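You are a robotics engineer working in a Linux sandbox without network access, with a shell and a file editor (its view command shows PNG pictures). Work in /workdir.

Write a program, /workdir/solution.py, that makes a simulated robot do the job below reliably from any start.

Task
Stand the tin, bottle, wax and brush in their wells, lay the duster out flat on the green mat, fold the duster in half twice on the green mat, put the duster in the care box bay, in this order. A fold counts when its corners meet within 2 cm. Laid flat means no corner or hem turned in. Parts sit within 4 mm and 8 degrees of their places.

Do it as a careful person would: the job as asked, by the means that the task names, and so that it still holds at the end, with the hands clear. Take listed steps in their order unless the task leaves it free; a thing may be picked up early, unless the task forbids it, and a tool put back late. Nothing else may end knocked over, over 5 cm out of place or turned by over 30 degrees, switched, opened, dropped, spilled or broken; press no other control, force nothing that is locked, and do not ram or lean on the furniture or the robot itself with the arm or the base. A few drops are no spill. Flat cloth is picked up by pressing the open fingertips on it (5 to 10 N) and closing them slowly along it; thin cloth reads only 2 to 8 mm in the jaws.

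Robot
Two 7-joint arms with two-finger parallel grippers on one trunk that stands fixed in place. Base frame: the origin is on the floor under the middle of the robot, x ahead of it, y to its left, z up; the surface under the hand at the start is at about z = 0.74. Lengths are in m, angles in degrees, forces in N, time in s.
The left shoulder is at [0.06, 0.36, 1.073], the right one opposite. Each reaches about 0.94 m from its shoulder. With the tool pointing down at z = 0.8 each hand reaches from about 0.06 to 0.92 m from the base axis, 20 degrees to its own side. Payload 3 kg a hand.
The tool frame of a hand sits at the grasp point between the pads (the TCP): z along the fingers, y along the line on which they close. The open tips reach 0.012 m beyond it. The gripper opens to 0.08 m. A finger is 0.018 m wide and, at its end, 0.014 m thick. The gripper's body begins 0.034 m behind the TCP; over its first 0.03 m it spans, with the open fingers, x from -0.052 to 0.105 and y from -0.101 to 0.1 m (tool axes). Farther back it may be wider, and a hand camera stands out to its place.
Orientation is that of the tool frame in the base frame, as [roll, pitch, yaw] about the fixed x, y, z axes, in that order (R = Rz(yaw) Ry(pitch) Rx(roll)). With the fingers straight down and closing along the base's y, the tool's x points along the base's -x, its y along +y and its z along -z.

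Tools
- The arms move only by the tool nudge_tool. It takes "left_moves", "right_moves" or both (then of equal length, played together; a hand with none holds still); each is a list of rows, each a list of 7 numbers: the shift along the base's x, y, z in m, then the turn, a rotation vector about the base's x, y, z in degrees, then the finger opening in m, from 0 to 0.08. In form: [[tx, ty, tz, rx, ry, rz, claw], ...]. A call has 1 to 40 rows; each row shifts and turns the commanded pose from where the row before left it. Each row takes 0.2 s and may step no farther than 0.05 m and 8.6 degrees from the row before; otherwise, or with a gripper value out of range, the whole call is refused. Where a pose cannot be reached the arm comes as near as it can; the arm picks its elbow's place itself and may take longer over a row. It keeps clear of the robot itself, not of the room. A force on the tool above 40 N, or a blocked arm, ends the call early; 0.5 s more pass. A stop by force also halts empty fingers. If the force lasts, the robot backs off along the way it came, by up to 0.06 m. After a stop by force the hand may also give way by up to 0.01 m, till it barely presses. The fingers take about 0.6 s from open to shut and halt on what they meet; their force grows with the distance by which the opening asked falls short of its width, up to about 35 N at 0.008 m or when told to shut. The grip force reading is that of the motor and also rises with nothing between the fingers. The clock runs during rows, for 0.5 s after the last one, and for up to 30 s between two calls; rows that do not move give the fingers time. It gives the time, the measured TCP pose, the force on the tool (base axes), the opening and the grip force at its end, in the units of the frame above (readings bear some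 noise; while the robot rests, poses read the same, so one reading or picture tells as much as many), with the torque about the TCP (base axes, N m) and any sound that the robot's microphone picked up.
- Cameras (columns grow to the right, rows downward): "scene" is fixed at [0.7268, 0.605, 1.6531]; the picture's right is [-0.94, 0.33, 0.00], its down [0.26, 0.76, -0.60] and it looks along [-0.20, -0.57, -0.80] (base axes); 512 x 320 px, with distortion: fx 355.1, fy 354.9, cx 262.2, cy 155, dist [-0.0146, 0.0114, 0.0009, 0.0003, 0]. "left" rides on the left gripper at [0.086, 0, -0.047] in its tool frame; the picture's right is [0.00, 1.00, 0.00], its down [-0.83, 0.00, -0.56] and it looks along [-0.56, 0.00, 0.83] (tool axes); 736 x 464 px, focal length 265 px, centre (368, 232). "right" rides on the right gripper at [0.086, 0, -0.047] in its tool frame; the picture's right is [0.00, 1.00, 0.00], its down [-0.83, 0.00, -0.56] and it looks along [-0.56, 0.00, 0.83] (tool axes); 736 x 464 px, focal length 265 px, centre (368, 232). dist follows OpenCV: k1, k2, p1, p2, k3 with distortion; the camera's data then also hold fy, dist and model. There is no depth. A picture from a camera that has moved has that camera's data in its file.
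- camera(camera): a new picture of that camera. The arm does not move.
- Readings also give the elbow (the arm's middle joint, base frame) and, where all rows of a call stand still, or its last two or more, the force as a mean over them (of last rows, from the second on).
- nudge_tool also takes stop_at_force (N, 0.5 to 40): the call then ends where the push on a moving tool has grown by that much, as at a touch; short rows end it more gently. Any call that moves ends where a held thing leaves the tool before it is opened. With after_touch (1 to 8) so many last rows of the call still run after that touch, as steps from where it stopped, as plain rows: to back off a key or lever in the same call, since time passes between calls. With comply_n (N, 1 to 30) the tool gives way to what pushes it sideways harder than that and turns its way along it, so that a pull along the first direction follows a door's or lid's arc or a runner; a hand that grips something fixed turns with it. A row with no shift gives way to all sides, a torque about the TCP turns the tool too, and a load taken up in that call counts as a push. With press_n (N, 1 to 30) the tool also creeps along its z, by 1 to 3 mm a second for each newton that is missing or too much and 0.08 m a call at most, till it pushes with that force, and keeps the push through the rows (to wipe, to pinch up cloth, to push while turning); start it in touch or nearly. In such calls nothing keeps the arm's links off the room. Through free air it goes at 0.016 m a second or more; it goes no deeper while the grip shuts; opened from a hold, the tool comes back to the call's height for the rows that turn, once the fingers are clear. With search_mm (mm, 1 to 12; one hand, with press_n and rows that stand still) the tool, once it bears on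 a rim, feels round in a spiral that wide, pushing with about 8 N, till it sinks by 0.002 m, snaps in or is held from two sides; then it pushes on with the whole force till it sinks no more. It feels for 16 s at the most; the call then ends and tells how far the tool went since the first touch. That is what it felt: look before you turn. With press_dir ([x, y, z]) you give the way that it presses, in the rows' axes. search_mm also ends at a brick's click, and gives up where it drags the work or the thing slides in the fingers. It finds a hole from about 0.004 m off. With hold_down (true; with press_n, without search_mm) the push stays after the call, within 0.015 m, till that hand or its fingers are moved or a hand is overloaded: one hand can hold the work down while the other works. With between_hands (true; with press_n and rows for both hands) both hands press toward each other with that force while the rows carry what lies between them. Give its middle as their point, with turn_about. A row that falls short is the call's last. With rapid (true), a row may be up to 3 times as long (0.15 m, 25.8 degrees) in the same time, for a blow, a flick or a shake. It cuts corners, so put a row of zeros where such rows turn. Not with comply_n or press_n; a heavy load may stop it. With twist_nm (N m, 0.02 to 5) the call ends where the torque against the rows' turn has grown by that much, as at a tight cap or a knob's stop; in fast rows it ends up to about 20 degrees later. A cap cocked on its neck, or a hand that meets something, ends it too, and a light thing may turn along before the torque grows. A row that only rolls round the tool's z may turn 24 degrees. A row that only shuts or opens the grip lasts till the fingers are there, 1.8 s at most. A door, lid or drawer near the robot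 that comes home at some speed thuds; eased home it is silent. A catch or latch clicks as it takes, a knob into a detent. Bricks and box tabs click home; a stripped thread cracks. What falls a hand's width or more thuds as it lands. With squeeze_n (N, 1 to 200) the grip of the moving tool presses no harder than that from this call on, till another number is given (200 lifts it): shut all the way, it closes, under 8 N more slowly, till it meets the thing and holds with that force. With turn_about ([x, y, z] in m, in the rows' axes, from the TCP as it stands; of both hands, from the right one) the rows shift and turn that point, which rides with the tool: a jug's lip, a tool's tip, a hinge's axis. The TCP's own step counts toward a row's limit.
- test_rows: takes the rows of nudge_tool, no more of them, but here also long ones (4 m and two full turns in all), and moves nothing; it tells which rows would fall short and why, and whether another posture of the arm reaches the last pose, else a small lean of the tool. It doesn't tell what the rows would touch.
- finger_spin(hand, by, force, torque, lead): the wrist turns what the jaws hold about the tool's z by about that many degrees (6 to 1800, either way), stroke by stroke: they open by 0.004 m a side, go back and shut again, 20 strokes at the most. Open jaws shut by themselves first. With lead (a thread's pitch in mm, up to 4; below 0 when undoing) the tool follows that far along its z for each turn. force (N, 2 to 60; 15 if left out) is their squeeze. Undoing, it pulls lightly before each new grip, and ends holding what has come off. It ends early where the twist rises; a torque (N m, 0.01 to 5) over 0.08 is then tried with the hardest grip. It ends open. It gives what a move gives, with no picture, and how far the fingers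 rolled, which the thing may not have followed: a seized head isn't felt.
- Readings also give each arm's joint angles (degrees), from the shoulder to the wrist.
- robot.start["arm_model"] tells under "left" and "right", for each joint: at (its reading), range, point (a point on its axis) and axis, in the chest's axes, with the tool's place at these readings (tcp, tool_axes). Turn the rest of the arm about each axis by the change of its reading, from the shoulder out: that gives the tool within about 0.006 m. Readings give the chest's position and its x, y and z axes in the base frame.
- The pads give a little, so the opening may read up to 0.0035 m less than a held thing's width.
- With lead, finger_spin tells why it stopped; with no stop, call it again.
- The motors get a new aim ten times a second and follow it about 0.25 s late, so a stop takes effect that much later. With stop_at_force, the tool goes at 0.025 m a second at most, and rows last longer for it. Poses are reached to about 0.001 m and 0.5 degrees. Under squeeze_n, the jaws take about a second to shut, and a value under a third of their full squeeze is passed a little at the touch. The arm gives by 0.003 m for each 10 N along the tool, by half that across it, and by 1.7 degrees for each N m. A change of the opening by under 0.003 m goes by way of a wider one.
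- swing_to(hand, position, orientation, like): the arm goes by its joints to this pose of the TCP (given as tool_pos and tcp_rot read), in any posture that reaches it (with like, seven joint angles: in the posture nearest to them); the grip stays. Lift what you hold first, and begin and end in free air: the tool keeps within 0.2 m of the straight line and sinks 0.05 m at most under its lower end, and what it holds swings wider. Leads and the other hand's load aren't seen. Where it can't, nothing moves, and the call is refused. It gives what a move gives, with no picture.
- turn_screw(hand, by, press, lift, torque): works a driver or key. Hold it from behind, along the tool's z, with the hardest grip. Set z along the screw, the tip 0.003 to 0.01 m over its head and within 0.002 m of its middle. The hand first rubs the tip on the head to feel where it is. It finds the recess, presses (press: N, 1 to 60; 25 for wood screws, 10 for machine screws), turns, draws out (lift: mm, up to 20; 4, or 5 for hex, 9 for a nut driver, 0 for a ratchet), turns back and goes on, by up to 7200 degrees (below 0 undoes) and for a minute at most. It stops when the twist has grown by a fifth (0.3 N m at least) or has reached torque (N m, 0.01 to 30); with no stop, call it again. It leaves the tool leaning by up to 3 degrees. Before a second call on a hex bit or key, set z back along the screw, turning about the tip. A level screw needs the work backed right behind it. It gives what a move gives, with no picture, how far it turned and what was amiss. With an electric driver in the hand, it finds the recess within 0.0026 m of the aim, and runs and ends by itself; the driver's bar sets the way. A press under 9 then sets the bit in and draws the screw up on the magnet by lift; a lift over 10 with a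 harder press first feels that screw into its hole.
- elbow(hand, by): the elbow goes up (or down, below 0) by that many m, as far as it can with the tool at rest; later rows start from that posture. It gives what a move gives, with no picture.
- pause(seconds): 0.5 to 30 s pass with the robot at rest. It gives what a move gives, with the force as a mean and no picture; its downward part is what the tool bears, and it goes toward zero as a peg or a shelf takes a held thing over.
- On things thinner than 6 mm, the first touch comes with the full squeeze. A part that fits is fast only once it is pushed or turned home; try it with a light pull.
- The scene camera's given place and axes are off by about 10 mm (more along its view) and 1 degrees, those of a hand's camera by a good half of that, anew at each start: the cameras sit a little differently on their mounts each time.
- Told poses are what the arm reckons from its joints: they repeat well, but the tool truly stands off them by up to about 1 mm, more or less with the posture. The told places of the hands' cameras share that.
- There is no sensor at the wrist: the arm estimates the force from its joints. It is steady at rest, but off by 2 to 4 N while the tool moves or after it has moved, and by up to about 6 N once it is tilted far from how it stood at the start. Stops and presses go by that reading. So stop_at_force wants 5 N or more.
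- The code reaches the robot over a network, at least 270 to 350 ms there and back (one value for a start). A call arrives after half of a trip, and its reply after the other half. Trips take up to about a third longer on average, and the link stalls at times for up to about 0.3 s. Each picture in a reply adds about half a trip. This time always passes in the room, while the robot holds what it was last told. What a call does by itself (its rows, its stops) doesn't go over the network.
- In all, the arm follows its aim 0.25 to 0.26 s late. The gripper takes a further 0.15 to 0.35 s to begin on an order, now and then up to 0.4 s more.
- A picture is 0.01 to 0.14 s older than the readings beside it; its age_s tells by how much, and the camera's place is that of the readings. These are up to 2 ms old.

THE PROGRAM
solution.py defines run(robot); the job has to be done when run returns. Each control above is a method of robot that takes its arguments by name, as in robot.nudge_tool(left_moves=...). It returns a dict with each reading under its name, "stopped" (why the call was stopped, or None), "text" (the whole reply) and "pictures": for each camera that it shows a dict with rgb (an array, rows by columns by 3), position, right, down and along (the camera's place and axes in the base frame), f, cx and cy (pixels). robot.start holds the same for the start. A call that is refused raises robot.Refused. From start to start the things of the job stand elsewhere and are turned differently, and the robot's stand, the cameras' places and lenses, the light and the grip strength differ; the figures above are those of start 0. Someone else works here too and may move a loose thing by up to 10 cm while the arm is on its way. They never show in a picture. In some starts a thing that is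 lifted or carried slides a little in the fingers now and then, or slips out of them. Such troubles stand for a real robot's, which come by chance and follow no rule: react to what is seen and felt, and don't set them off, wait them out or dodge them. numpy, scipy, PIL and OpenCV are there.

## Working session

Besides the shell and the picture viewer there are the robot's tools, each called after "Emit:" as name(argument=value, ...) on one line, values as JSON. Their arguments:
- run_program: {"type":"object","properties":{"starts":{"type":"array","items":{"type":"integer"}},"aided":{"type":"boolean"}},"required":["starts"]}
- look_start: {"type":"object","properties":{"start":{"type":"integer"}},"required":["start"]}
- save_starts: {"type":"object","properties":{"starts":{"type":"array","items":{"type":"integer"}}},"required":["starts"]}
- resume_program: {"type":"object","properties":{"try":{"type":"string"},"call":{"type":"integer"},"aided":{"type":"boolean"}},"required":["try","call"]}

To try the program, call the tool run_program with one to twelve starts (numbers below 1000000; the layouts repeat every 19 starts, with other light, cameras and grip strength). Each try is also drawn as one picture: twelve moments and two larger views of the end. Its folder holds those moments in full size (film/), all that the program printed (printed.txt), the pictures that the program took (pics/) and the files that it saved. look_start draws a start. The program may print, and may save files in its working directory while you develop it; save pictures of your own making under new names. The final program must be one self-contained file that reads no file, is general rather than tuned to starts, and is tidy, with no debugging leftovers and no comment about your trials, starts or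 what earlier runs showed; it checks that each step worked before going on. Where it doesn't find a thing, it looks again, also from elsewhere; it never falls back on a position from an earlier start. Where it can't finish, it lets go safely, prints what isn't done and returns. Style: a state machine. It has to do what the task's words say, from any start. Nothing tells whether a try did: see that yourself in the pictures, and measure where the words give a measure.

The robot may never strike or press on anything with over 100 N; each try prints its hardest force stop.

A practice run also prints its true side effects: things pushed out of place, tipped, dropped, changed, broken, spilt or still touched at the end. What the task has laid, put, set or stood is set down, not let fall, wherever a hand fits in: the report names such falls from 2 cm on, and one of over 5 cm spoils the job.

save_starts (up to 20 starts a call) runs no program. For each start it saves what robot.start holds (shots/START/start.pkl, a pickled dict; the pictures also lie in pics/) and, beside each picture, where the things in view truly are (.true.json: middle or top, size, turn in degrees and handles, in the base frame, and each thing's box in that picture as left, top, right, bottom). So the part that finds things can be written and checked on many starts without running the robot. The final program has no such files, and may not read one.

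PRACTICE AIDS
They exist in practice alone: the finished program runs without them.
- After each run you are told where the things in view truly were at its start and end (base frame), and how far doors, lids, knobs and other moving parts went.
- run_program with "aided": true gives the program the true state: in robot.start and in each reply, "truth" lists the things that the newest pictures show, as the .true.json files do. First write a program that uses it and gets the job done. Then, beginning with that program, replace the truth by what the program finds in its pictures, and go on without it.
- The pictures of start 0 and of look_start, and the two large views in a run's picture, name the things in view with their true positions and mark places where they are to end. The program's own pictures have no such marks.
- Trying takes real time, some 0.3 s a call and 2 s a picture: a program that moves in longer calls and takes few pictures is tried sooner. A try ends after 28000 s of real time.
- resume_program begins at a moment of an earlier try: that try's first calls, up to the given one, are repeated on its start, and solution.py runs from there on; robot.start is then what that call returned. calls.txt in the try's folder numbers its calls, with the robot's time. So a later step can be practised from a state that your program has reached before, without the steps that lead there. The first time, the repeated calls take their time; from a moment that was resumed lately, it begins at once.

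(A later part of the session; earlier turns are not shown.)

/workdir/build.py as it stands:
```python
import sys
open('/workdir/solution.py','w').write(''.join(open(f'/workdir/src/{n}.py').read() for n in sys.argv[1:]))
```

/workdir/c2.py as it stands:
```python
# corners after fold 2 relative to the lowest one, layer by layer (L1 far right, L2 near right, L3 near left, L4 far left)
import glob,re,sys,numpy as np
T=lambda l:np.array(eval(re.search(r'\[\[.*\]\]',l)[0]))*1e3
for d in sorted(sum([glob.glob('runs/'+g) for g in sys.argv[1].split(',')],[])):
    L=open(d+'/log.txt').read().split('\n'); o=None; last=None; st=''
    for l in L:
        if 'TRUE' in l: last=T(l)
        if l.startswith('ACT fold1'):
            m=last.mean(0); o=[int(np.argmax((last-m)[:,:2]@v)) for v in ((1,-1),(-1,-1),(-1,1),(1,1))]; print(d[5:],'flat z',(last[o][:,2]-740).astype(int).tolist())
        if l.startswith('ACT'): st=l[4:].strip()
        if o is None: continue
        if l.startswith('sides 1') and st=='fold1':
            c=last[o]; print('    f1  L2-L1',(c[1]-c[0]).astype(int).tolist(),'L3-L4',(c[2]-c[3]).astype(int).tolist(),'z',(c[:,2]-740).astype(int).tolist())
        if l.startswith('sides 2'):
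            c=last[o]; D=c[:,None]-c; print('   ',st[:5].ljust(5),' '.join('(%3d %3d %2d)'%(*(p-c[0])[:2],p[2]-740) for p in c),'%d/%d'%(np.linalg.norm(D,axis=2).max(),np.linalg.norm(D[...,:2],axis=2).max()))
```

```bash
cd /workdir; ls; ls src; wc -l src/*.py solution.py; cat variants.txt; cat mk.sh; python3 c2.py '075_*' | head -120
```

```text
__pycache__
acts.py
build.py
c2.py
c3.py
cal8.pkl
cam.py
col8.pkl
crop.py
ds.pkl
ds.py
ds2.py
dv.py
ed1.py
ed2.py
ed3.py
ed4.py
ed5.py
ex.sh
f1.py
f2.py
folds.py
heaps.py
kin.py
lg.py
lib.py
lib_sub.py
mk.sh
mm.py
mont.py
pics
poses8.pkl
queue.bak
queue.txt
runs
sh1.py
shots
show.sh
solution.py
src
st.py
start0
t_box.py
t_box2.py
t_c.py
t_cal.py
t_cast.py
t_clear.py
t_cock.py
t_col.py
t_curl.py
t_dbg.py
t_det.py
t_drop.py
t_dry.py
t_ear.py
t_f2.py
t_fh.py
t_jaw.py
t_lab.py
t_lean.py
t_m.py
t_moved.py
t_one.py
t_out.py
t_parts.py
t_plan.py
t_pol.py
t_reach.py
t_seat.py
t_sk.py
t_srch.py
t_v.py
t_w.py
t_well.py
t_z.py
tops.py
v
variants.txt
a_head.py
b_arms.py
c_view.py
d_bench.py
d_parts.py
devbase.py
e_plan.py
exp1.py
exp2.py
exp3.py
exp4.py
exp5.py
exp6.py
f_outline.py
g_seat.py
h_cloth.py
i_job.py
old10_e_plan.py
old10_g_seat.py
old10_h_cloth.py
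old10_i_job.py
old11_h_cloth.py
old11_i_job.py
old9_d_parts.py
old9_f_outline.py
old9_g_seat.py
old9_h_cloth.py
old9_i_job.py
old_d_parts.py
old_e_plan.py
old_g_seat.py
old_h_cloth1.py
old_h_cloth2.py
old_h_cloth3.py
old_h_cloth4.py
old_h_cloth5.py
old_h_cloth6.py
old_h_cloth7.py
old_h_cloth8.py
old_i_job8.py
x1.py
x11.py
x2.py
x3.py
x4.py
x5.py
x6.py
x7.py
x8.py
x9.py
    93 src/a_head.py
   158 src/b_arms.py
   241 src/c_view.py
   109 src/d_bench.py
   216 src/d_parts.py
    48 src/devbase.py
   195 src/e_plan.py
    99 src/exp1.py
    20 src/exp2.py
    19 src/exp3.py
    20 src/exp4.py
    26 src/exp5.py
     8 src/exp6.py
   151 src/f_outline.py
   255 src/g_seat.py
   642 src/h_cloth.py
   228 src/i_job.py
   186 src/old10_e_plan.py
   241 src/old10_g_seat.py
   636 src/old10_h_cloth.py
   222 src/old10_i_job.py
   640 src/old11_h_cloth.py
   234 src/old11_i_job.py
   208 src/old9_d_parts.py
   147 src/old9_f_outline.py
   240 src/old9_g_seat.py
   599 src/old9_h_cloth.py
   210 src/old9_i_job.py
   199 src/old_d_parts.py
   192 src/old_e_plan.py
   238 src/old_g_seat.py
   306 src/old_h_cloth1.py
   372 src/old_h_cloth2.py
   401 src/old_h_cloth3.py
   410 src/old_h_cloth4.py
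   445 src/old_h_cloth5.py
   454 src/old_h_cloth6.py
   529 src/old_h_cloth7.py
   599 src/old_h_cloth8.py
   177 src/old_i_job8.py
    16 src/x1.py
    14 src/x11.py
    18 src/x2.py
    31 src/x3.py
    15 src/x4.py
     9 src/x5.py
    22 src/x6.py
    31 src/x7.py
    17 src/x8.py
    15 src/x9.py
  2336 solution.py
 12937 total
{'all': {'skip': 1, 'setbacks': 10, 'real': 1150, 'cycles': 1, 'force': 1}, 159: {'pitch': 58, 'skew': 10, 'head': 43, 'inset': 0.017, 'endshare': 0.8}, 160: {'pitch': 52, 'skew': 10, 'head': 43, 'inset': 0.014, 'double': 0.012}, 161: {'pitch': 66, 'skew': 15, 'head': 42, 'inset': 0.017, 'endshare': 0.7}, 163: {'pitch': 58, 'skew': 10, 'head': 43, 'inset': 0.017, 'endshare': 0.8}, 167: {'pitch': 52, 'skew': 10, 'head': 43, 'inset': 0.014, 'double': 0.012}, 169: {'pitch': 66, 'skew': 15, 'head': 42, 'inset': 0.017, 'endshare': 0.7}, 178: {'pitch': 52, 'skew': 10, 'head': 43, 'inset': 0.014, 'double': 0.012}, 179: {'pitch': 66, 'skew': 15, 'head': 42, 'inset': 0.017, 'endshare': 0.7}, 180: {'pitch': 58, 'skew': 10, 'head': 43, 'inset': 0.017, 'endshare': 0.8}, 182: {'pitch': 52, 'skew': 10, 'head': 43, 'inset': 0.014, 'double': 0.012}, 186: {'pitch': 66, 'skew': 15, 'head': 42, 'inset': 0.017, 'endshare': 0.7}, 188: {'pitch': 58, 'skew': 10, 'head': 43, 'inset': 0.017, 'endshare': 0.8}}#!/bin/bash
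cd /workdir; python3 build.py a_head b_arms c_view d_bench d_parts e_plan f_outline devbase g_seat h_cloth ${@:-i_job}; python3 -m pyflakes solution.py 2>/dev/null | grep -v -E 'redefinition|imported' | head; python3 -c "import solution"
075_start159 flat z [18, 1, 4, 12]
    f1  L2-L1 [2, -5, 3] L3-L4 [-3, -8, 4] z [1, 4, 5, 1]
    fold2 (  0   0  1) (  3  -4  3) ( 23  -5  2) ( 39 -34  4) 51/51
    stow  (  0   0  8) (  5   4 14) ( 22  -9  9) ( 37 -35 13) 51/50
075_start160 flat z [9, 1, 9, 4]
    f1  L2-L1 [3, 9, 2] L3-L4 [1, -10, 16] z [1, 3, 17, 1]
    fold2 (  0   0  5) ( -7  10  3) (  0  63  1) ( 21  12  4) 63/63
    stow  (  0   0  4) ( -6  10  4) (  2  61  1) ( 22  10  4) 61/61
    stow  (  0   0  4) ( -6  10  4) (  2  61  1) ( 22  10  4) 61/61
    stow  (  0   0  3) ( -5   9  4) (  4  60  1) ( 22   8  4) 60/60
    stow  (  0   0  3) ( -5   9  4) (  4  60  1) ( 22   8  4) 60/60
    stow  (  0   0  3) ( -5   9  4) (  5  60  1) ( 21   7  4) 60/60
    stow  (  0   0  3) ( -5   9  4) (  5  60  1) ( 21   7  4) 60/60
    stow  (  0   0 12) ( -7  14  7) ( 29 -11  7) ( 25 -15 22) 45/43
075_start161 flat z [11, 2, 15, 14]
    f1  L2-L1 [0, 3, 3] L3-L4 [0, -5, 18] z [1, 4, 19, 1]
    fold2 (  0   0  1) ( -3   9  3) ( -5  55  1) (  3   8  1) 55/55
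    stow  (  0   0 11) ( -3  12 15) (-11   8  7) (  2  -5  8) 19/18
075_start163 flat z [16, 1, 7, 10]
    f1  L2-L1 [-1, -5, 3] L3-L4 [-2, -5, 10] z [1, 4, 11, 1]
    fold2 (  0   0  1) (-20 -18  1) ( 29  19  3) (  6  17  6) 61/61
    stow  (  0   0  7) ( -4  -3  9) ( 21  -5  7) ( 26  30 15) 45/44
075_start167 flat z [13, 3, 1, 3]
    f1  L2-L1 [0, 1, 7] L3-L4 [-4, 3, 4] z [2, 9, 5, 1]
    fold2 (  0   0  9) ( -5   8 13) (  6   6  1) (  2   4  8) 16/11
    stow  (  0   0 13) ( -1  10 18) (  0   5  9) (  2   5 12) 11/10
075_start169 flat z [9, 3, 1, 13]
    f1  L2-L1 [2, -1, 11] L3-L4 [-1, -4, 1] z [1, 12, 2, 1]
    fold2 (  0   0 10) ( -8  11 17) (  4   7  8) (  5  -3  7) 21/19
    stow  (  0   0 17) ( -1  12 25) (  3   4 14) (  4  -4 15) 19/16
075_start179 flat z [8, 3, 1, 8]
    f1  L2-L1 [-2, -6, 4] L3-L4 [-1, -5, 1] z [1, 5, 2, 1]
    fold2 (  0   0  4) (-10   9  8) (  2  11  1) (  7  -4  2) 22/21
    stow  (  0   0 11) ( -4   3 15) ( -6   6  7) (  5  -5  8) 15/15
075_start182 flat z [5, 1, 4, 1]
    f1  L2-L1 [-4, 2, 1] L3-L4 [1, -4, 2] z [1, 2, 5, 3]
    fold2 (  0   0  5) ( -5   2  5) (  9   6  1) ( 12 -16  1) 25/24
075_start186 flat z [17, 2, 1, 14]
    f1  L2-L1 [14, -20, 2] L3-L4 [-8, -17, 0] z [4, 6, 1, 1]
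075_start188 flat z [1, 1, 5, 21]
    f1  L2-L1 [-2, 12, 2] L3-L4 [-17, 35, 8] z [1, 3, 9, 1]
```

```bash
cd /workdir; cat src/h_cloth.py
```

```text
# ------------------------------------------------------------------ holding the duster

# How to pinch: the opening, the TCP's way in from the edge, the layers under the fingers, and the
# widths between which they are all held, unbunched.  A scoop leans so that its outer finger runs on
# the mat, and slides inwards by `anchor` half openings so that its inner one pins the layers.
Bite = namedtuple("Bite", "jaw inset layers least most lean anchor", defaults=(0.08, 0, 0))
Hold = namedtuple("Hold", "pose bite slide", defaults=(np.zeros(3),))
EMPTY = 0.0008
TIP_BITE = Bite(0.045, 0.022, 2, EMPTY)
HEM_BITE = Bite(0.04, 0.012, 1, EMPTY)
PEEL_BITE = Bite(0.04, 0.034, 2, EMPTY)
MIDDLE_BITE = Bite(0.036, 0.0, 1, 0.0015)
FOLD_BITE = Bite(0.078, 0.015, 2, 0.0015)
CORNER_BITE = Bite(0.07, 0.024, 1, 0.0026)
FINGERTIPS = Bite(0.025, 0.0, 1, 0.0)
CORNER_STROKE = Bite(0.0, 0.076, 2, 0.0, lean=-2.5, anchor=1.0)
LEAST_SPAN, DIAMOND = 0.17, 0.182
TIGHT, ROOMY = 0.18, 0.215
LAY_Z, STOW_Z = TABLE_Z + 0.03, TABLE_Z + 0.07
RUMPLED, TURNED_IN, SHEARED = 0.0005, 0.011, 0.005
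V = {}  # DEV


def edge_hold(p, outward, prefer, bite):
    """The hold whose jaws close across an edge at p, with its yaw nearest to the one given."""
    R = turn(bite.lean * left_of(outward)) @ tool(prefer + wrap(bearing(outward) + 90 - prefer, 180))
    return Hold(Pose(p - bite.inset * outward, R), bite, -bite.anchor / 2 * outward)


def yaw_of(pose):
    return tilt_and_yaw(pose.R)[1]


def elbow_room(poses):
    """How far apart the middle lines of the two arms are."""
    return cdist(*map(arm_balls, poses, poses.values())).min() if len(poses) == 2 else np.inf


def splayed(poses):
    """The poses of two hands, their wrists swung apart as far as the arms need."""
    for _ in range(6):
        if elbow_room(poses) > ROOMY:
            break
        axis = left_of(unit(poses["left"].p - poses["right"].p))
        swung = {h: Pose(pose.p, turn(3 * SIDE[h] * axis) @ pose.R) for h, pose in poses.items()}
        poses = {h: swung[h] if within_reach(h, swung[h], 0.005) else poses[h] for h in poses}
    return poses


def abreast(middle, z, heading, span):
    """A way point for both hands side by side, with their jaws closing along the heading."""
    return {h: (at_height(middle + SIDE[h] * span / 2 * compass(heading + 90), z), heading - 90 * SIDE[h])
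            for h in HANDS}


class Cloth:
    """Sees the duster, pinches it up, carries it and lets it go."""

    def __init__(self, bench):
        self.bench, self.arms = bench, bench.arms
        self.outline = None
        self.holds = {}
        self.missed = []
        self.last_held = None

    def on_mat(self, x, y, z=TABLE_Z):
        """A point given from the middle of the mat, along its edges as seen from the robot."""
        return at_height(placed(self.bench.mat, (x, y, 0)), z)

    def leftward(self):
        """How far left of the mat's middle the duster should lie, for the left hand's sake."""
        return np.clip(norm((self.bench.mat.p - shoulder("left"))[:2]) - 0.76, 0, 0.027)

    def laying(self, near, length, low):
        """How far ahead and how high the hands go to lay down this length of hanging cloth.

        Its lower end first trails a good way, so that no corner can turn under.
        """
        first, free = max(0.33 - self.bench.mat.p[0], near - 0.17), TABLE_Z + length + 0.018
        return [(first, free + 0.02), (first, free), *np.linspace((near - 0.01, free - 0.036), (near + length, low), 7)]

    def obstacles(self):
        return Planner(self.bench.box, self.bench.parts, None).obstacles(None)

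    def look(self, spot=None):
        """Take the duster's outline from straight above."""
        spot = (self.on_mat(-0.08, 0) if spot is None else spot) + 0.003 * UP
        for aside in (*ASIDE, (0, 0.35, 0), (0, -0.25, 0)):
            hand = "left" if (spot + aside)[1] > max(0.0, self.bench.mat.p[1] + 0.2) else "right"
            view = self.bench.look(hand, eye_pose(spot + aside, 180, 0, 0.42))
            try:
                self.outline = Outline(view, at_height(spot + aside, spot[2]), 0.42)
            except Setback:
                continue
            log('outline', self.outline.area / SQUARE ** 2, self.outline.whole, [(np.round(c.p[:2], 3).tolist(), round(c.angle), np.round(c.runs, 2).tolist(), round(c.blunt * 1000)) for c in self.outline.corners()]); log_cloth(self.bench.robot)  # DEV
            if self.outline.whole:
                return
            spot = self.outline.middle - [0.09, 0, 0]
        raise Setback("the duster is not wholly in sight")

    def reaching(self, hand, p, yaw):
        """The pose with the least lean at which the hand gets to a point, or None."""
        heading, obstacles = bearing(p - shoulder(hand)), self.obstacles()
        for lean, swerve in itertools.product(sorted(range(-30, 61, 3), key=abs), (0, 15, -15, 30, -30)):
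            pose = Pose(p, tool(yaw, lean, heading + swerve))
            if (within_reach(hand, pose, 0.005) and spare_reach(hand, pose) < 0.45
                    and gap_to(obstacles, placed(pose, HAND_BODY)) > 0.008):
                return pose

    def posed(self, way):
        """The way points with a pose wherever they give a hand only a point and a yaw."""
        way = [{h: goal if isinstance(goal, Pose) else self.reaching(h, *goal) for h, goal in point.items()}
               for point in way]
        if not all(all(point.values()) for point in way):
            raise Setback("the way for the duster is out of reach")
        return [splayed(point) for point in way]

    def touching(self, hold):
        """The pose of a hold when the fingertips are just over the cloth."""
        ground = ground_level(self.bench.box, hold.pose.p)
        return resting_on(hold.pose, hand_points(hold.bite.jaw), ground + 0.002 + 0.0008 * hold.bite.layers)

    def workable(self, holds, way_on=lambda poses: []):
        """The holds, leaning about their closing lines no more than reach and room ask; or None.

        Two hands must also be able to go on together along way_on(their poses).
        """
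        obstacles, choices = self.obstacles(), {h: [] for h in holds}
        for (hand, hold), lean in itertools.product(holds.items(), (0, 9, -9, 18, -18, 27, -27)):
            hold = hold._replace(pose=Pose(hold.pose.p, turn(lean * hold.pose.R[:, 1]) @ hold.pose.R))
            low = self.touching(hold)
            if within_reach(hand, low, 0.005) and gap_to(obstacles, placed(low, hand_points(hold.bite.jaw))) > 0.002:
                choices[hand].append((lean ** 2, hold, low))
        ranked = []
        for choice in itertools.product(*choices.values()):
            leans, chosen, poses = (dict(zip(holds, column)) for column in zip(*choice))
            if elbow_room(poses) > TIGHT:
                ranked.append((sum(leans.values()) + 8000 * max(0, ROOMY - elbow_room(poses)), chosen, poses))
        for _, chosen, poses in sorted(ranked, key=lambda entry: entry[0])[:3]:
            if len(holds) == 1 or self.arms.can_follow(*self.arms.overhead(**poses), *self.posed(way_on(poses))):
                return chosen

    def misses_at(self, p):
        return sum(norm((p - spot)[:2]) < 0.035 for spot in self.missed)

    def pinch(self, holds):
        """Press open fingertips on the cloth and close them slowly, after a last look at it.

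        Fingers that straddle a narrow tip stay just clear of the bare mat instead.
        """
        arms, earlier = self.arms, self.missed
        self.missed = earlier + [hold.pose.p for hold in holds.values()]
        arms.park(*[h for h in HANDS if h not in holds])
        above = {h: Pose(at_height(hold.pose.p, 0.84), hold.pose.R) for h, hold in holds.items()}
        arms.move(*arms.overhead(**above), *[still(h) for h in holds])
        low, pressing = {}, []
        for hand, hold in holds.items():
            close = Outline(self.bench.picture(hand), hold.pose.p, 0.1)
            shift = self.outline.correction(close, hold.pose.p)
            low[hand] = Pose(self.touching(hold).p + shift, hold.pose.R)
            tips = placed(hold.pose, [(0, s * (hold.bite.jaw / 2 + 0.005), 0) for s in (1, -1)])
            log('shift', hand, shift * 1000, [round(self.outline.depth(p) * 1000) for p in tips], 'lean', round(norm(tilt_and_yaw(hold.pose.R)[0])))  # DEV
            if max(map(self.outline.depth, tips)) > 0.008:
                pressing.append(hand)
        arms.move({**{h: at_height(low[h].p, 0.82) for h in holds},
                   **{h + "_jaw": holds[h].bite.jaw for h in holds}, "rows": 2},
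                  {h: raised(low[h], 0.012) for h in holds}, {**low, "step": 0.004}, step=0.02)
        self.holds = holds
        self.close([h for h in holds if h not in pressing], -0.0015)
        self.close(pressing, 0, press_n=8)
        log('pinched', [arms.width(h) * 1000 for h in holds], pressing); log_cloth(self.bench.robot)  # DEV
        if not self.failed_holds():
            arms.feel({h: raised(arms.aim[h], 0.02) for h in holds}, *[still(h) for h in holds], step=0.01)
        log('lifted', [arms.width(h) * 1000 for h in holds])  # DEV
        missed = [hold.pose.p for hold in self.failed_holds()]
        self.missed = earlier + missed if missed else []
        if missed:
            raise Setback("the fingers did not take up the cloth")

    def failed_holds(self):
        return [hold for h, hold in self.holds.items() if not hold.bite.least < self.arms.width(h) < hold.bite.most]

    def close(self, hands, settle, **options):
        """Shut jaws at an even pace: the rows creep, so that none of them waits for the fingers."""
        arms, holds = self.arms, self.holds
        for _ in range(3 if hands else 0):
            start = {h: raised(arms.aim[h], settle) for h in hands}
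            jaw = {h: min(arms.width(h), holds[h].bite.jaw) for h in hands}
            count = max(1, int(min(jaw.values()) / 0.0039))
            stopped = arms.feel({**start, **{h + "_jaw": jaw[h] for h in hands}, "rows": 3}, *[
                {**{h: placed(start[h], (0.0003 * (k % 2), 0, 0)) + k / count * jaw[h] * holds[h].slide for h in hands},
                 **{h + "_jaw": (1 - k / count) * jaw[h] for h in hands}}
                for k in range(1, count + 1)], {**dict.fromkeys(hands), "rows": 4}, **options)
            if not stopped:
                return
            if "left the tool" not in stopped:
                raise Setback(stopped)
            settle = 0

    def rub(self, holds, way, force):
        """Press fingertips on the duster, and go through the way points that way(their poses) gives."""
        arms, low = self.arms, {h: self.touching(hold) for h, hold in holds.items()}
        arms.park(*[h for h in HANDS if h not in holds])
        arms.move(*arms.overhead(**{h: raised(low[h], 0.06) for h in holds}),
                  {h + "_jaw": hold.bite.jaw for h, hold in holds.items()})
        arms.move({h: raised(low[h], 0.012) for h in holds}, {**low, "step": 0.004}, step=0.02)
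        arms.feel({**low, "rows": 6}, *way(low), press_n=force)
        log('rubbed', [arms.reading[h + '_ft_force'] for h in holds], arms.reading['stopped']); log_cloth(self.bench.robot)  # DEV
        arms.move({**{h: raised(arms.aim[h], 0.008) for h in holds}, "step": 0.004},
                  {h: raised(arms.aim[h], 0.08) for h in holds}, step=0.02)

    def stroke(self, hand, hold):
        """Pin the duster with one finger, and open the jaws so that the other strokes it outwards."""
        self.rub({hand: hold}, lambda low: [
            *[{hand: low[hand].p - jaw * hold.slide, hand + "_jaw": jaw}
              for jaw in np.arange(0.004, hold.bite.inset, 0.004)], still(hand)], 4)

    def stroke_corner(self, corner, outward, bite=CORNER_STROKE):
        """Stroke a corner from the inside out, with whichever hand finds room."""
        for hand, flip in itertools.product(("right", "left"), (0, 180)):
            start = edge_hold(corner, outward, flip - 45 * SIDE[hand], bite)
            end = Hold(Pose(start.pose.p - bite.inset * start.slide, start.pose.R), bite._replace(jaw=bite.inset))
            holds = self.workable({hand: end})
            if holds:
                log('stroke corner', hand, corner[:2])  # DEV
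                return self.stroke(hand, start._replace(pose=Pose(start.pose.p, holds[hand].pose.R)))

    def carry(self, way, step):
        """Take the cloth through way points, and check that it is still held."""
        arms = self.arms
        arms.move(*self.posed(way), step=step)
        arms.aim.update({h: arms.pose(h) for h in self.holds})
        if min(map(arms.width, self.holds)) < EMPTY:
            raise Setback("the duster has slipped out of the jaws")

    def let_go(self, ahead=None):
        """Open the jaws; with a way ahead, stroke the hem that they held out flat."""
        arms, holds = self.arms, self.holds
        arms.move({**{h + "_jaw": 0.025 for h in holds}, "rows": 4})
        self.holds, self.last_held = {}, [arms.aim[h].p for h in holds] if len(holds) == 2 else None
        if ahead is not None:
            arms.feel(*[{h: self.skimming(h, arms.aim[h].p + s * ahead) for h in holds}
                        for s in np.arange(0, 0.041, 0.0133)], step=0.015)
        arms.move({h: raised(arms.aim[h], 0.08) for h in holds}, step=0.025)

    def skimming(self, hand, p):
        """The pose in which the hand passes as low over the cloth as it can, or None."""
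        for z in TABLE_Z + np.arange(0.018, 0.04, 0.006):
            pose = self.reaching(hand, at_height(p, z), yaw_of(self.arms.aim[hand]))
            if pose and placed(pose, hand_points(0.025))[:, 2].min() > TABLE_Z + 0.003:
                return pose

    def put_down(self):
        """Lay whatever the hands still hold of the duster down, and open them."""
        arms = self.arms
        holding = [h for h in self.holds if arms.width(h) > EMPTY]
        if holding and arms.aim[holding[-1]].p[2] > 0.85:
            hand = holding[-1]
            arms.move({OTHER[hand] + "_jaw": 0.04, "rows": 4})
            self.holds = {hand: self.holds[hand]}
            arms.park(OTHER[hand])
            self.draw_out()
        elif self.holds:
            arms.feel({h: at_height(arms.aim[h].p, min(LAY_Z, arms.aim[h].p[2] + 0.003)) for h in self.holds},
                      step=0.01, stop_at_force=10)
            self.let_go()

    def draw_out(self):
        """Hang the duster from the one hand that holds it, and draw it out across the mat."""
        (hand,) = self.holds
        now, yaw = self.arms.aim[hand], -90 * SIDE[hand]
        line = np.clip(0.57 - self.bench.mat.p[0], -0.08, 0.0)
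        start = self.on_mat(line, 0.2, 1.16)
        end = self.on_mat(line - 0.03, -0.22 if hand == "right" else 0.0, LAY_Z)
        self.carry([{hand: (at_height(now.p, max(0.9, now.p[2])), yaw_of(now))},
                    {hand: (at_height((now.p + start) / 2, 1.17), yaw)}, {hand: (start, yaw)}], 0.045)
        self.carry([{hand: (start + s * (end - start), yaw)} for s in np.linspace(0, 1, 6)[1:]], 0.035)
< truncated lines 280-401 >
...r lies in half, only the upper of its two hems is taken.
        """
        outline, best = self.cloth.outline, 0.045
        halved = outline.area < 0.6 * SQUARE ** 2 and outline.area > 0.85 * np.prod(outline.sides()[:2])
        bite = PEEL_BITE if halved else HEM_BITE
        for corner in filter(is_square, outline.corners()):
            for arm, run, side in zip(corner.arms, corner.runs, (1, -1)):
                along = unit(outline.nearest(corner.p + min(run, SQUARE) * arm) - corner.p)
                outward = -side * left_of(along)
                if run > SQUARE + 0.02 or self.is_last_fold(corner.p, corner.p + run * along):
                    continue
                for first, last in itertools.product({best, 0.016}, min(run, SQUARE) - np.arange(0.016, 0.12, 0.0145)):
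                    ends = [corner.p + first * along, outline.nearest(corner.p + last * along)]
                    if last - first > LEAST_SPAN and outline.depth(ends[1] - 0.036 * outward) > 0.003:
                        worth = (0.5 - abs(first - best) - abs(SQUARE - best - last) - 0.04 * outward[0]
                                 - 0.04 * sum(map(self.cloth.misses_at, ends)))
                        ends.sort(key=lambda p: -p[1])
                        lift = Lift(worth, {h: self.hem_hold(h, p, outward, bite) for h, p in zip(HANDS, ends)},
                                    True, np.sign(along[1]) * (SQUARE - first - last) / 2,
                                    SQUARE + 0.002 - bite.inset - bite.jaw / 2)
                        yield lift._replace(worth=worth - 2 * max(0, self.overreach(lift, *self.foot(lift))))

    def tip_lifts(self):
        """Lifts by two tips of the edge, the more like the ends of one hem the better."""
        outline = self.cloth.outline
        corners = list(filter(is_square, outline.corners()))
        for ends in itertools.combinations(outline.tips(), 2):
            ends = sorted(ends, key=lambda p: -p[1])
            along, span, holds = unit(ends[0] - ends[1]), norm(ends[0] - ends[1]), {}
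            if span < LEAST_SPAN + 0.02 or self.is_last_fold(*ends):
                continue
            worth = min(span, 0.25, 0.56 - span)
            for hand, p in zip(HANDS, ends):
                holds[hand] = self.tip_hold(p, unit(unit(outline.jut(p)) + SIDE[hand] * along))
                worth += 2 * norm(outline.jut(p)) - 0.03 * self.cloth.misses_at(p)
                for corner in corners:
                    k = int(np.argmin([SIDE[hand] * arm @ along for arm in corner.arms]))
                    arm = corner.arms[k]
                    if norm(corner.p - p) < 0.015 and outline.area > 0.33 * SQUARE ** 2 and -SIDE[hand] * arm @ along > 0.8:
                        holds[hand] = self.hem_hold(hand, corner.p + 0.016 * arm, (2 * k - 1) * left_of(arm))
                        worth += 0.03
            yield Lift(worth, holds, False, 0.0, HANGING)

    def overreach(self, lift, near, aside):
        """How far beyond its reach the left hand would end in laying the duster down from here."""
        span = norm(lift.holds["left"].pose.p - lift.holds["right"].pose.p)
        end = self.cloth.on_mat(near + lift.depth + 0.03 * lift.is_hem, aside + span / 2)
        return norm((end - shoulder("left"))[:2]) - 0.85

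    def foot(self, lift):
        """Where on the mat the lower end of the hanging duster is to come to rest."""
        near = np.clip(0.46 - self.cloth.bench.mat.p[0], 0.022 - MAT_HALF - 0.03 * (not lift.is_hem), 0.07 - MAT_HALF)
        aside = self.cloth.leftward() - lift.aside
        return np.array([max(near - 1.25 * max(0, self.overreach(lift, near, aside)), -0.035 - MAT_HALF), aside])

    def rise(self, lift, poses):
        """Way points that lift the duster from these poses until it hangs square to the mat."""
        left, right = (poses[h].p for h in HANDS)
        middle, heading, span = (left + right) / 2, bearing(left - right) - 90, norm(left - right) - 0.003
        start, ahead = self.cloth.on_mat(*self.foot(lift) - [0.06, 0]), bearing(self.cloth.bench.mat.R[:, 0])
        return [{h: Pose(p, poses[h].R) for h, (p, _) in abreast(middle, 0.82, heading, span).items()}] + [
            abreast(middle + s * (start - middle), min(TABLE_Z + HANGING + 0.055, 0.87 + 0.45 * s),
                    heading + s * (ahead - heading), span) for s in (0.35, 0.6, 0.8, 1)]

    def span(self):
        return norm(self.arms.pose("left").p - self.arms.pose("right").p)

    def pull_taut(self, heading):
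        """Draw the hands apart until the duster between them pulls."""
        arms, room = self.arms, (0.38 - self.span()) * compass(heading + 90)
        arms.feel({h: arms.aim[h].p + SIDE[h] * room / 2 for h in HANDS}, step=0.002, stop_at_force=6)
        log('taut', self.span(), bool(arms.reading['stopped']), arms.reading['left_ft_force'], arms.reading['right_ft_force'])  # DEV

    def lay_by_two(self, lift):
        """Hang the duster between both hands and lay it down, moving away from the robot."""
        cloth, arms, ahead = self.cloth, self.arms, bearing(self.cloth.bench.mat.R[:, 0])
        cloth.pinch(lift.holds)
        cloth.carry(self.rise(lift, {h: arms.pose(h) for h in HANDS}), 0.04)
        (near, aside), span, depth = self.foot(lift), self.span(), lift.depth
        if not lift.is_hem:
            self.pull_taut(ahead)
            span = min(self.span() - 0.006, 0.335)
            depth *= min(1, (SQUARE - 0.025) / span)
            aside = min(aside, 0.155 - span / 2)
        log('hanging', span); log_cloth(cloth.bench.robot)  # DEV
        for short in np.arange(0, 0.05, 0.01):
            end = cloth.on_mat(near + depth - short, aside, LAY_Z + short)
            if cloth.reaching("left", *abreast(end, end[2], ahead, span)["left"]):
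                break
        log('foot', near, aside, short)  # DEV
        way = (cloth.laying(near - short, depth, LAY_Z + short) if lift.is_hem else
               np.linspace((near - 0.06, TABLE_Z + depth + 0.035), (near + depth - short, LAY_Z + short), 8))
        cloth.carry([abreast(cloth.on_mat(x, aside), z, ahead, span) for x, z in way], 0.03)
        cloth.let_go(compass(ahead) if lift.is_hem else None)


# ------------------------------------------------------------------ folding and stowing the duster

class Folding:
    """Halves the duster from far to near and then from left to right, and takes it to the bay."""

    def __init__(self, cloth):
        self.cloth, self.arms = cloth, cloth.arms

    def lies_folded(self, folds, neatly=False):
        """Whether the outline is that of the duster with so many folds.

        Corners that miss each other make the near or the right side too long, or leave a gap
        at a corner of the quadrangle; a corner that is turned in shortens a side.
        """
        outline = self.cloth.outline
        wanted = SQUARE / np.array([(1, 1), (1, 2), (2, 2)][folds] * 2)
        excess, fill = outline.sides() - wanted, outline.area / np.prod(wanted[:2])
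        whole_corners = outline.gaps().max() < TURNED_IN
        log('sides', folds, excess * 1000, fill, 'corner gaps', [round(-outline.depth(p) * 1000) for p in outline.quadrangle()], 'rumples', round(outline.rumples * 1e6))  # DEV
        if folds == 0:
            return abs(excess).max() < 0.014 and fill > 0.945 and whole_corners
        if neatly and folds == 1:
            return excess.max() < 0.0055 and excess[1::2].min() > -0.006 and excess.min() > -0.014 and whole_corners
        if neatly and (excess[:2].max() > 0.0095 or outline.gaps()[1] > 0.008 or outline.rumples > RUMPLED):
            return False
        return excess.max() < 0.02 and excess.min() > -0.026 and abs(fill - 1) < 0.14

    def lies_on_mat(self):
        mat = self.cloth.bench.mat
        return abs((self.cloth.outline.points - mat.p) @ mat.R)[:, :2].max() < MAT_HALF

    def lies_in_bay(self):
        box = self.cloth.bench.box
        x, y, _ = ((self.cloth.outline.points - box.p) @ box.R).T
        return x.min() > 0.002 - BOX_HALF[0] and x.max() < INSERT_X and abs(y).max() < BOX_HALF[1] - 0.002

    def side_points(self, share):
        """Points on the left and the right edge, this share of the way from the near edge."""
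        near_left, near_right, far_right, far_left = self.cloth.outline.quadrangle()
        return near_left + share * (far_left - near_left), near_right + share * (far_right - near_right)

    def first_holds(self):
        """Holds near both ends of the line that halves the flat duster, or None."""
        left, right = self.side_points(0.5)
        along = unit(left - right)
        for inset in (0.035, 0.026, 0.018):
            holds = self.cloth.workable({
                h: edge_hold(p - SIDE[h] * inset * along, left_of(along), -90 * SIDE[h], MIDDLE_BITE)
                for h, p in zip(HANDS, (left, right))})
            if holds:
                return holds

    def fold_once(self, holds):
        """Lift the duster along its middle, and lay the two halves down together."""
        cloth, mat = self.cloth, self.cloth.bench.mat
        cloth.pinch(holds)
        starts = {h: self.arms.pose(h) for h in HANDS}
        span = norm(starts["left"].p - starts["right"].p) - 0.002
        length = (SQUARE - holds["left"].bite.jaw) / 2
        near, top = np.clip(0.45 - mat.p[0], 0.025 - MAT_HALF, 0.08 - MAT_HALF), TABLE_Z + length + 0.04
        cloth.carry([{h: (at_height(pose.p, top), yaw_of(pose)) for h, pose in starts.items()}], 0.025)
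        log('hanging', [self.arms.width(h) * 1000 for h in starts]); log_cloth(cloth.bench.robot)  # DEV
        cloth.carry([abreast(cloth.on_mat(x, cloth.leftward()), z, bearing(mat.R[:, 0]), span)
                     for x, z in cloth.laying(near, length, TABLE_Z + 0.018)], 0.025)
        log('laid'); log_cloth(cloth.bench.robot)  # DEV
        cloth.let_go()

    def smooth_corners(self):
        """Stroke the two pairs of corners of the once folded duster flat."""
        ring = self.cloth.outline.quadrangle()
        for corner, beside, behind in (ring[[0, 1, 3]], ring[[1, 0, 2]]):
            self.cloth.stroke_corner(corner, unit(unit(corner - beside) + unit(corner - behind)))

    def corner_place(self):
        """Where the closed corner of the twice folded duster is to lie: near the box, in easy reach."""
        return self.cloth.on_mat(np.clip(0.68 - self.cloth.bench.mat.p[0], -0.005, 0.13), 0.125)

    def fold_again(self):
        """Lift the duster by the middle of its fold, and lay the two halves down together.

        The hand pitches as it rises, so that they hang as a flat diamond, loose corners down.
        """
        cloth, (_, _, far_right, far_left) = self.cloth, self.cloth.outline.quadrangle()
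        ahead = left_of(unit(far_right - far_left))
        middle = (far_left + far_right) / 2 - V.get('inset', FOLD_BITE.inset) * ahead + V.get('left', 0.0) * left_of(ahead)
        FOLD_PITCH, FOLD_HEADING, FOLD_SKEW = V.get('pitch', 52), V.get('head', 48), V.get('skew', 0)  # DEV

        def pitched(p, height, heading, share=1.0):
            return {"right": Pose(at_height(p, TABLE_Z + height), tool(heading + 180, share * FOLD_PITCH, heading))}

        cloth.pinch({"right": Hold(pitched(middle, 0, bearing(ahead), 0)["right"], FOLD_BITE)})
        if V.get('double'): A = self.arms; A.move({'right': raised(A.aim['right'], -0.012), 'step': 0.005}, {'right_jaw': 0.078, 'rows': 5}, {'right': A.aim['right'].p - 0.012 * UP - V['double'] * ahead, 'step': 0.005}, {'right': A.aim['right'].p - 0.018 * UP - V['double'] * ahead, 'step': 0.003}); cloth.close(['right'], 0, press_n=8); log('pinched again', A.width('right') * 1000); A.feel({'right': raised(A.aim['right'], 0.02)}, step=0.01)  # DEV
        DIAMOND = 0.182 - 0.02 * bool(V.get('double'))  # DEV
        start, clear = self.arms.pose("right").p, DIAMOND + 0.025
        shift = (max(start[0] - 0.07, 0.57) - start[0]) * ahead
        cloth.carry([pitched(start + s * shift, 0.03 + s * (clear - 0.03), bearing(ahead), s)
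                     for s in (0.25, 0.5, 0.75, 1)], 0.02)
        log('hanging', [self.arms.width('right') * 1000]); log_cloth(cloth.bench.robot)  # DEV
        along = compass(FOLD_HEADING)
        foot = self.corner_place() - SQUARE / np.sqrt(2) * along
        way = [(-0.08, clear), (-0.08, DIAMOND + 0.008), *np.linspace((0, DIAMOND - 0.028), (DIAMOND - 0.005, V.get('low', 0.035)), 7)]
        cloth.carry([pitched(foot + x * along, z, FOLD_HEADING + FOLD_SKEW - 90, min(1, V.get('endshare', 0.85) + z - 0.035)) for x, z in way], 0.02)
        cloth.let_go()
        self.arms.park("right")

    def corner_hold(self):
        """The hold on the closed corner of the twice folded duster, and the way out from it."""
        _, loose, _, closed = self.cloth.outline.quadrangle()
        outward = unit(closed - loose)
        return Hold(Pose(closed - CORNER_BITE.inset * outward, tool(bearing(outward))), CORNER_BITE), outward

    def draw_left(self):
        """Draw the folded duster towards the box by its closed corner: this pulls its layers straight."""
        cloth, (hold, outward) = self.cloth, self.corner_hold()
        holds = cloth.workable({"right": hold}) or cloth.workable({"left": hold})
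        if not holds:
            raise Setback("the folded duster is out of reach")
        cloth.pinch(holds)
        (hand,), end = holds, at_height(self.corner_place(), LAY_Z)
        cloth.carry([{hand: (at_height(hold.pose.p + 0.03 * outward, STOW_Z), bearing(outward))},
                     {hand: (at_height(end - 0.06 * compass(45), STOW_Z), 45)}, {hand: (end, 45)}], 0.025)
        cloth.let_go()

    def stow(self):
        """Take the folded duster by its closed corner, and draw it low over the rim into the bay.

        Tells whether there was a hand that could go all the way.
        """
        cloth, box, (hold, outward) = self.cloth, self.cloth.bench.box, self.corner_hold()
        ahead = box.R @ compass(48)
        end, yaw = placed(box, BAY_MIDDLE + [0.056, 0.052, 0.02]), bearing(box.R[:, 0]) + 32
        for hand in HANDS:
            holds = cloth.workable({hand: hold})
            ends = [cloth.reaching(hand, end + lift * UP, yaw) for lift in np.arange(0, 0.03, 0.005)]
            ends = [pose for pose in ends if pose and placed(pose, HAND_BODY)[:, 2].min() > TABLE_Z + 0.03]
            if holds and ends:
                break
        else:
            return False
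        cloth.pinch(holds)
        way = [at_height(p, STOW_Z) for p in (hold.pose.p + 0.03 * outward, end - 0.19 * ahead, end - 0.1 * ahead)]
        way.append(at_height(end - 0.04 * ahead, STOW_Z - 0.01))
        cloth.carry([{hand: (p, yaw)} for p in way] + [{hand: ends[0]}], 0.025)
        log('laid', [self.arms.width(hand) * 1000], hand, bool(ends), tilt_and_yaw(self.arms.aim[hand].R)[0]); log_cloth(cloth.bench.robot)  # DEV
        cloth.let_go()
        return True
```

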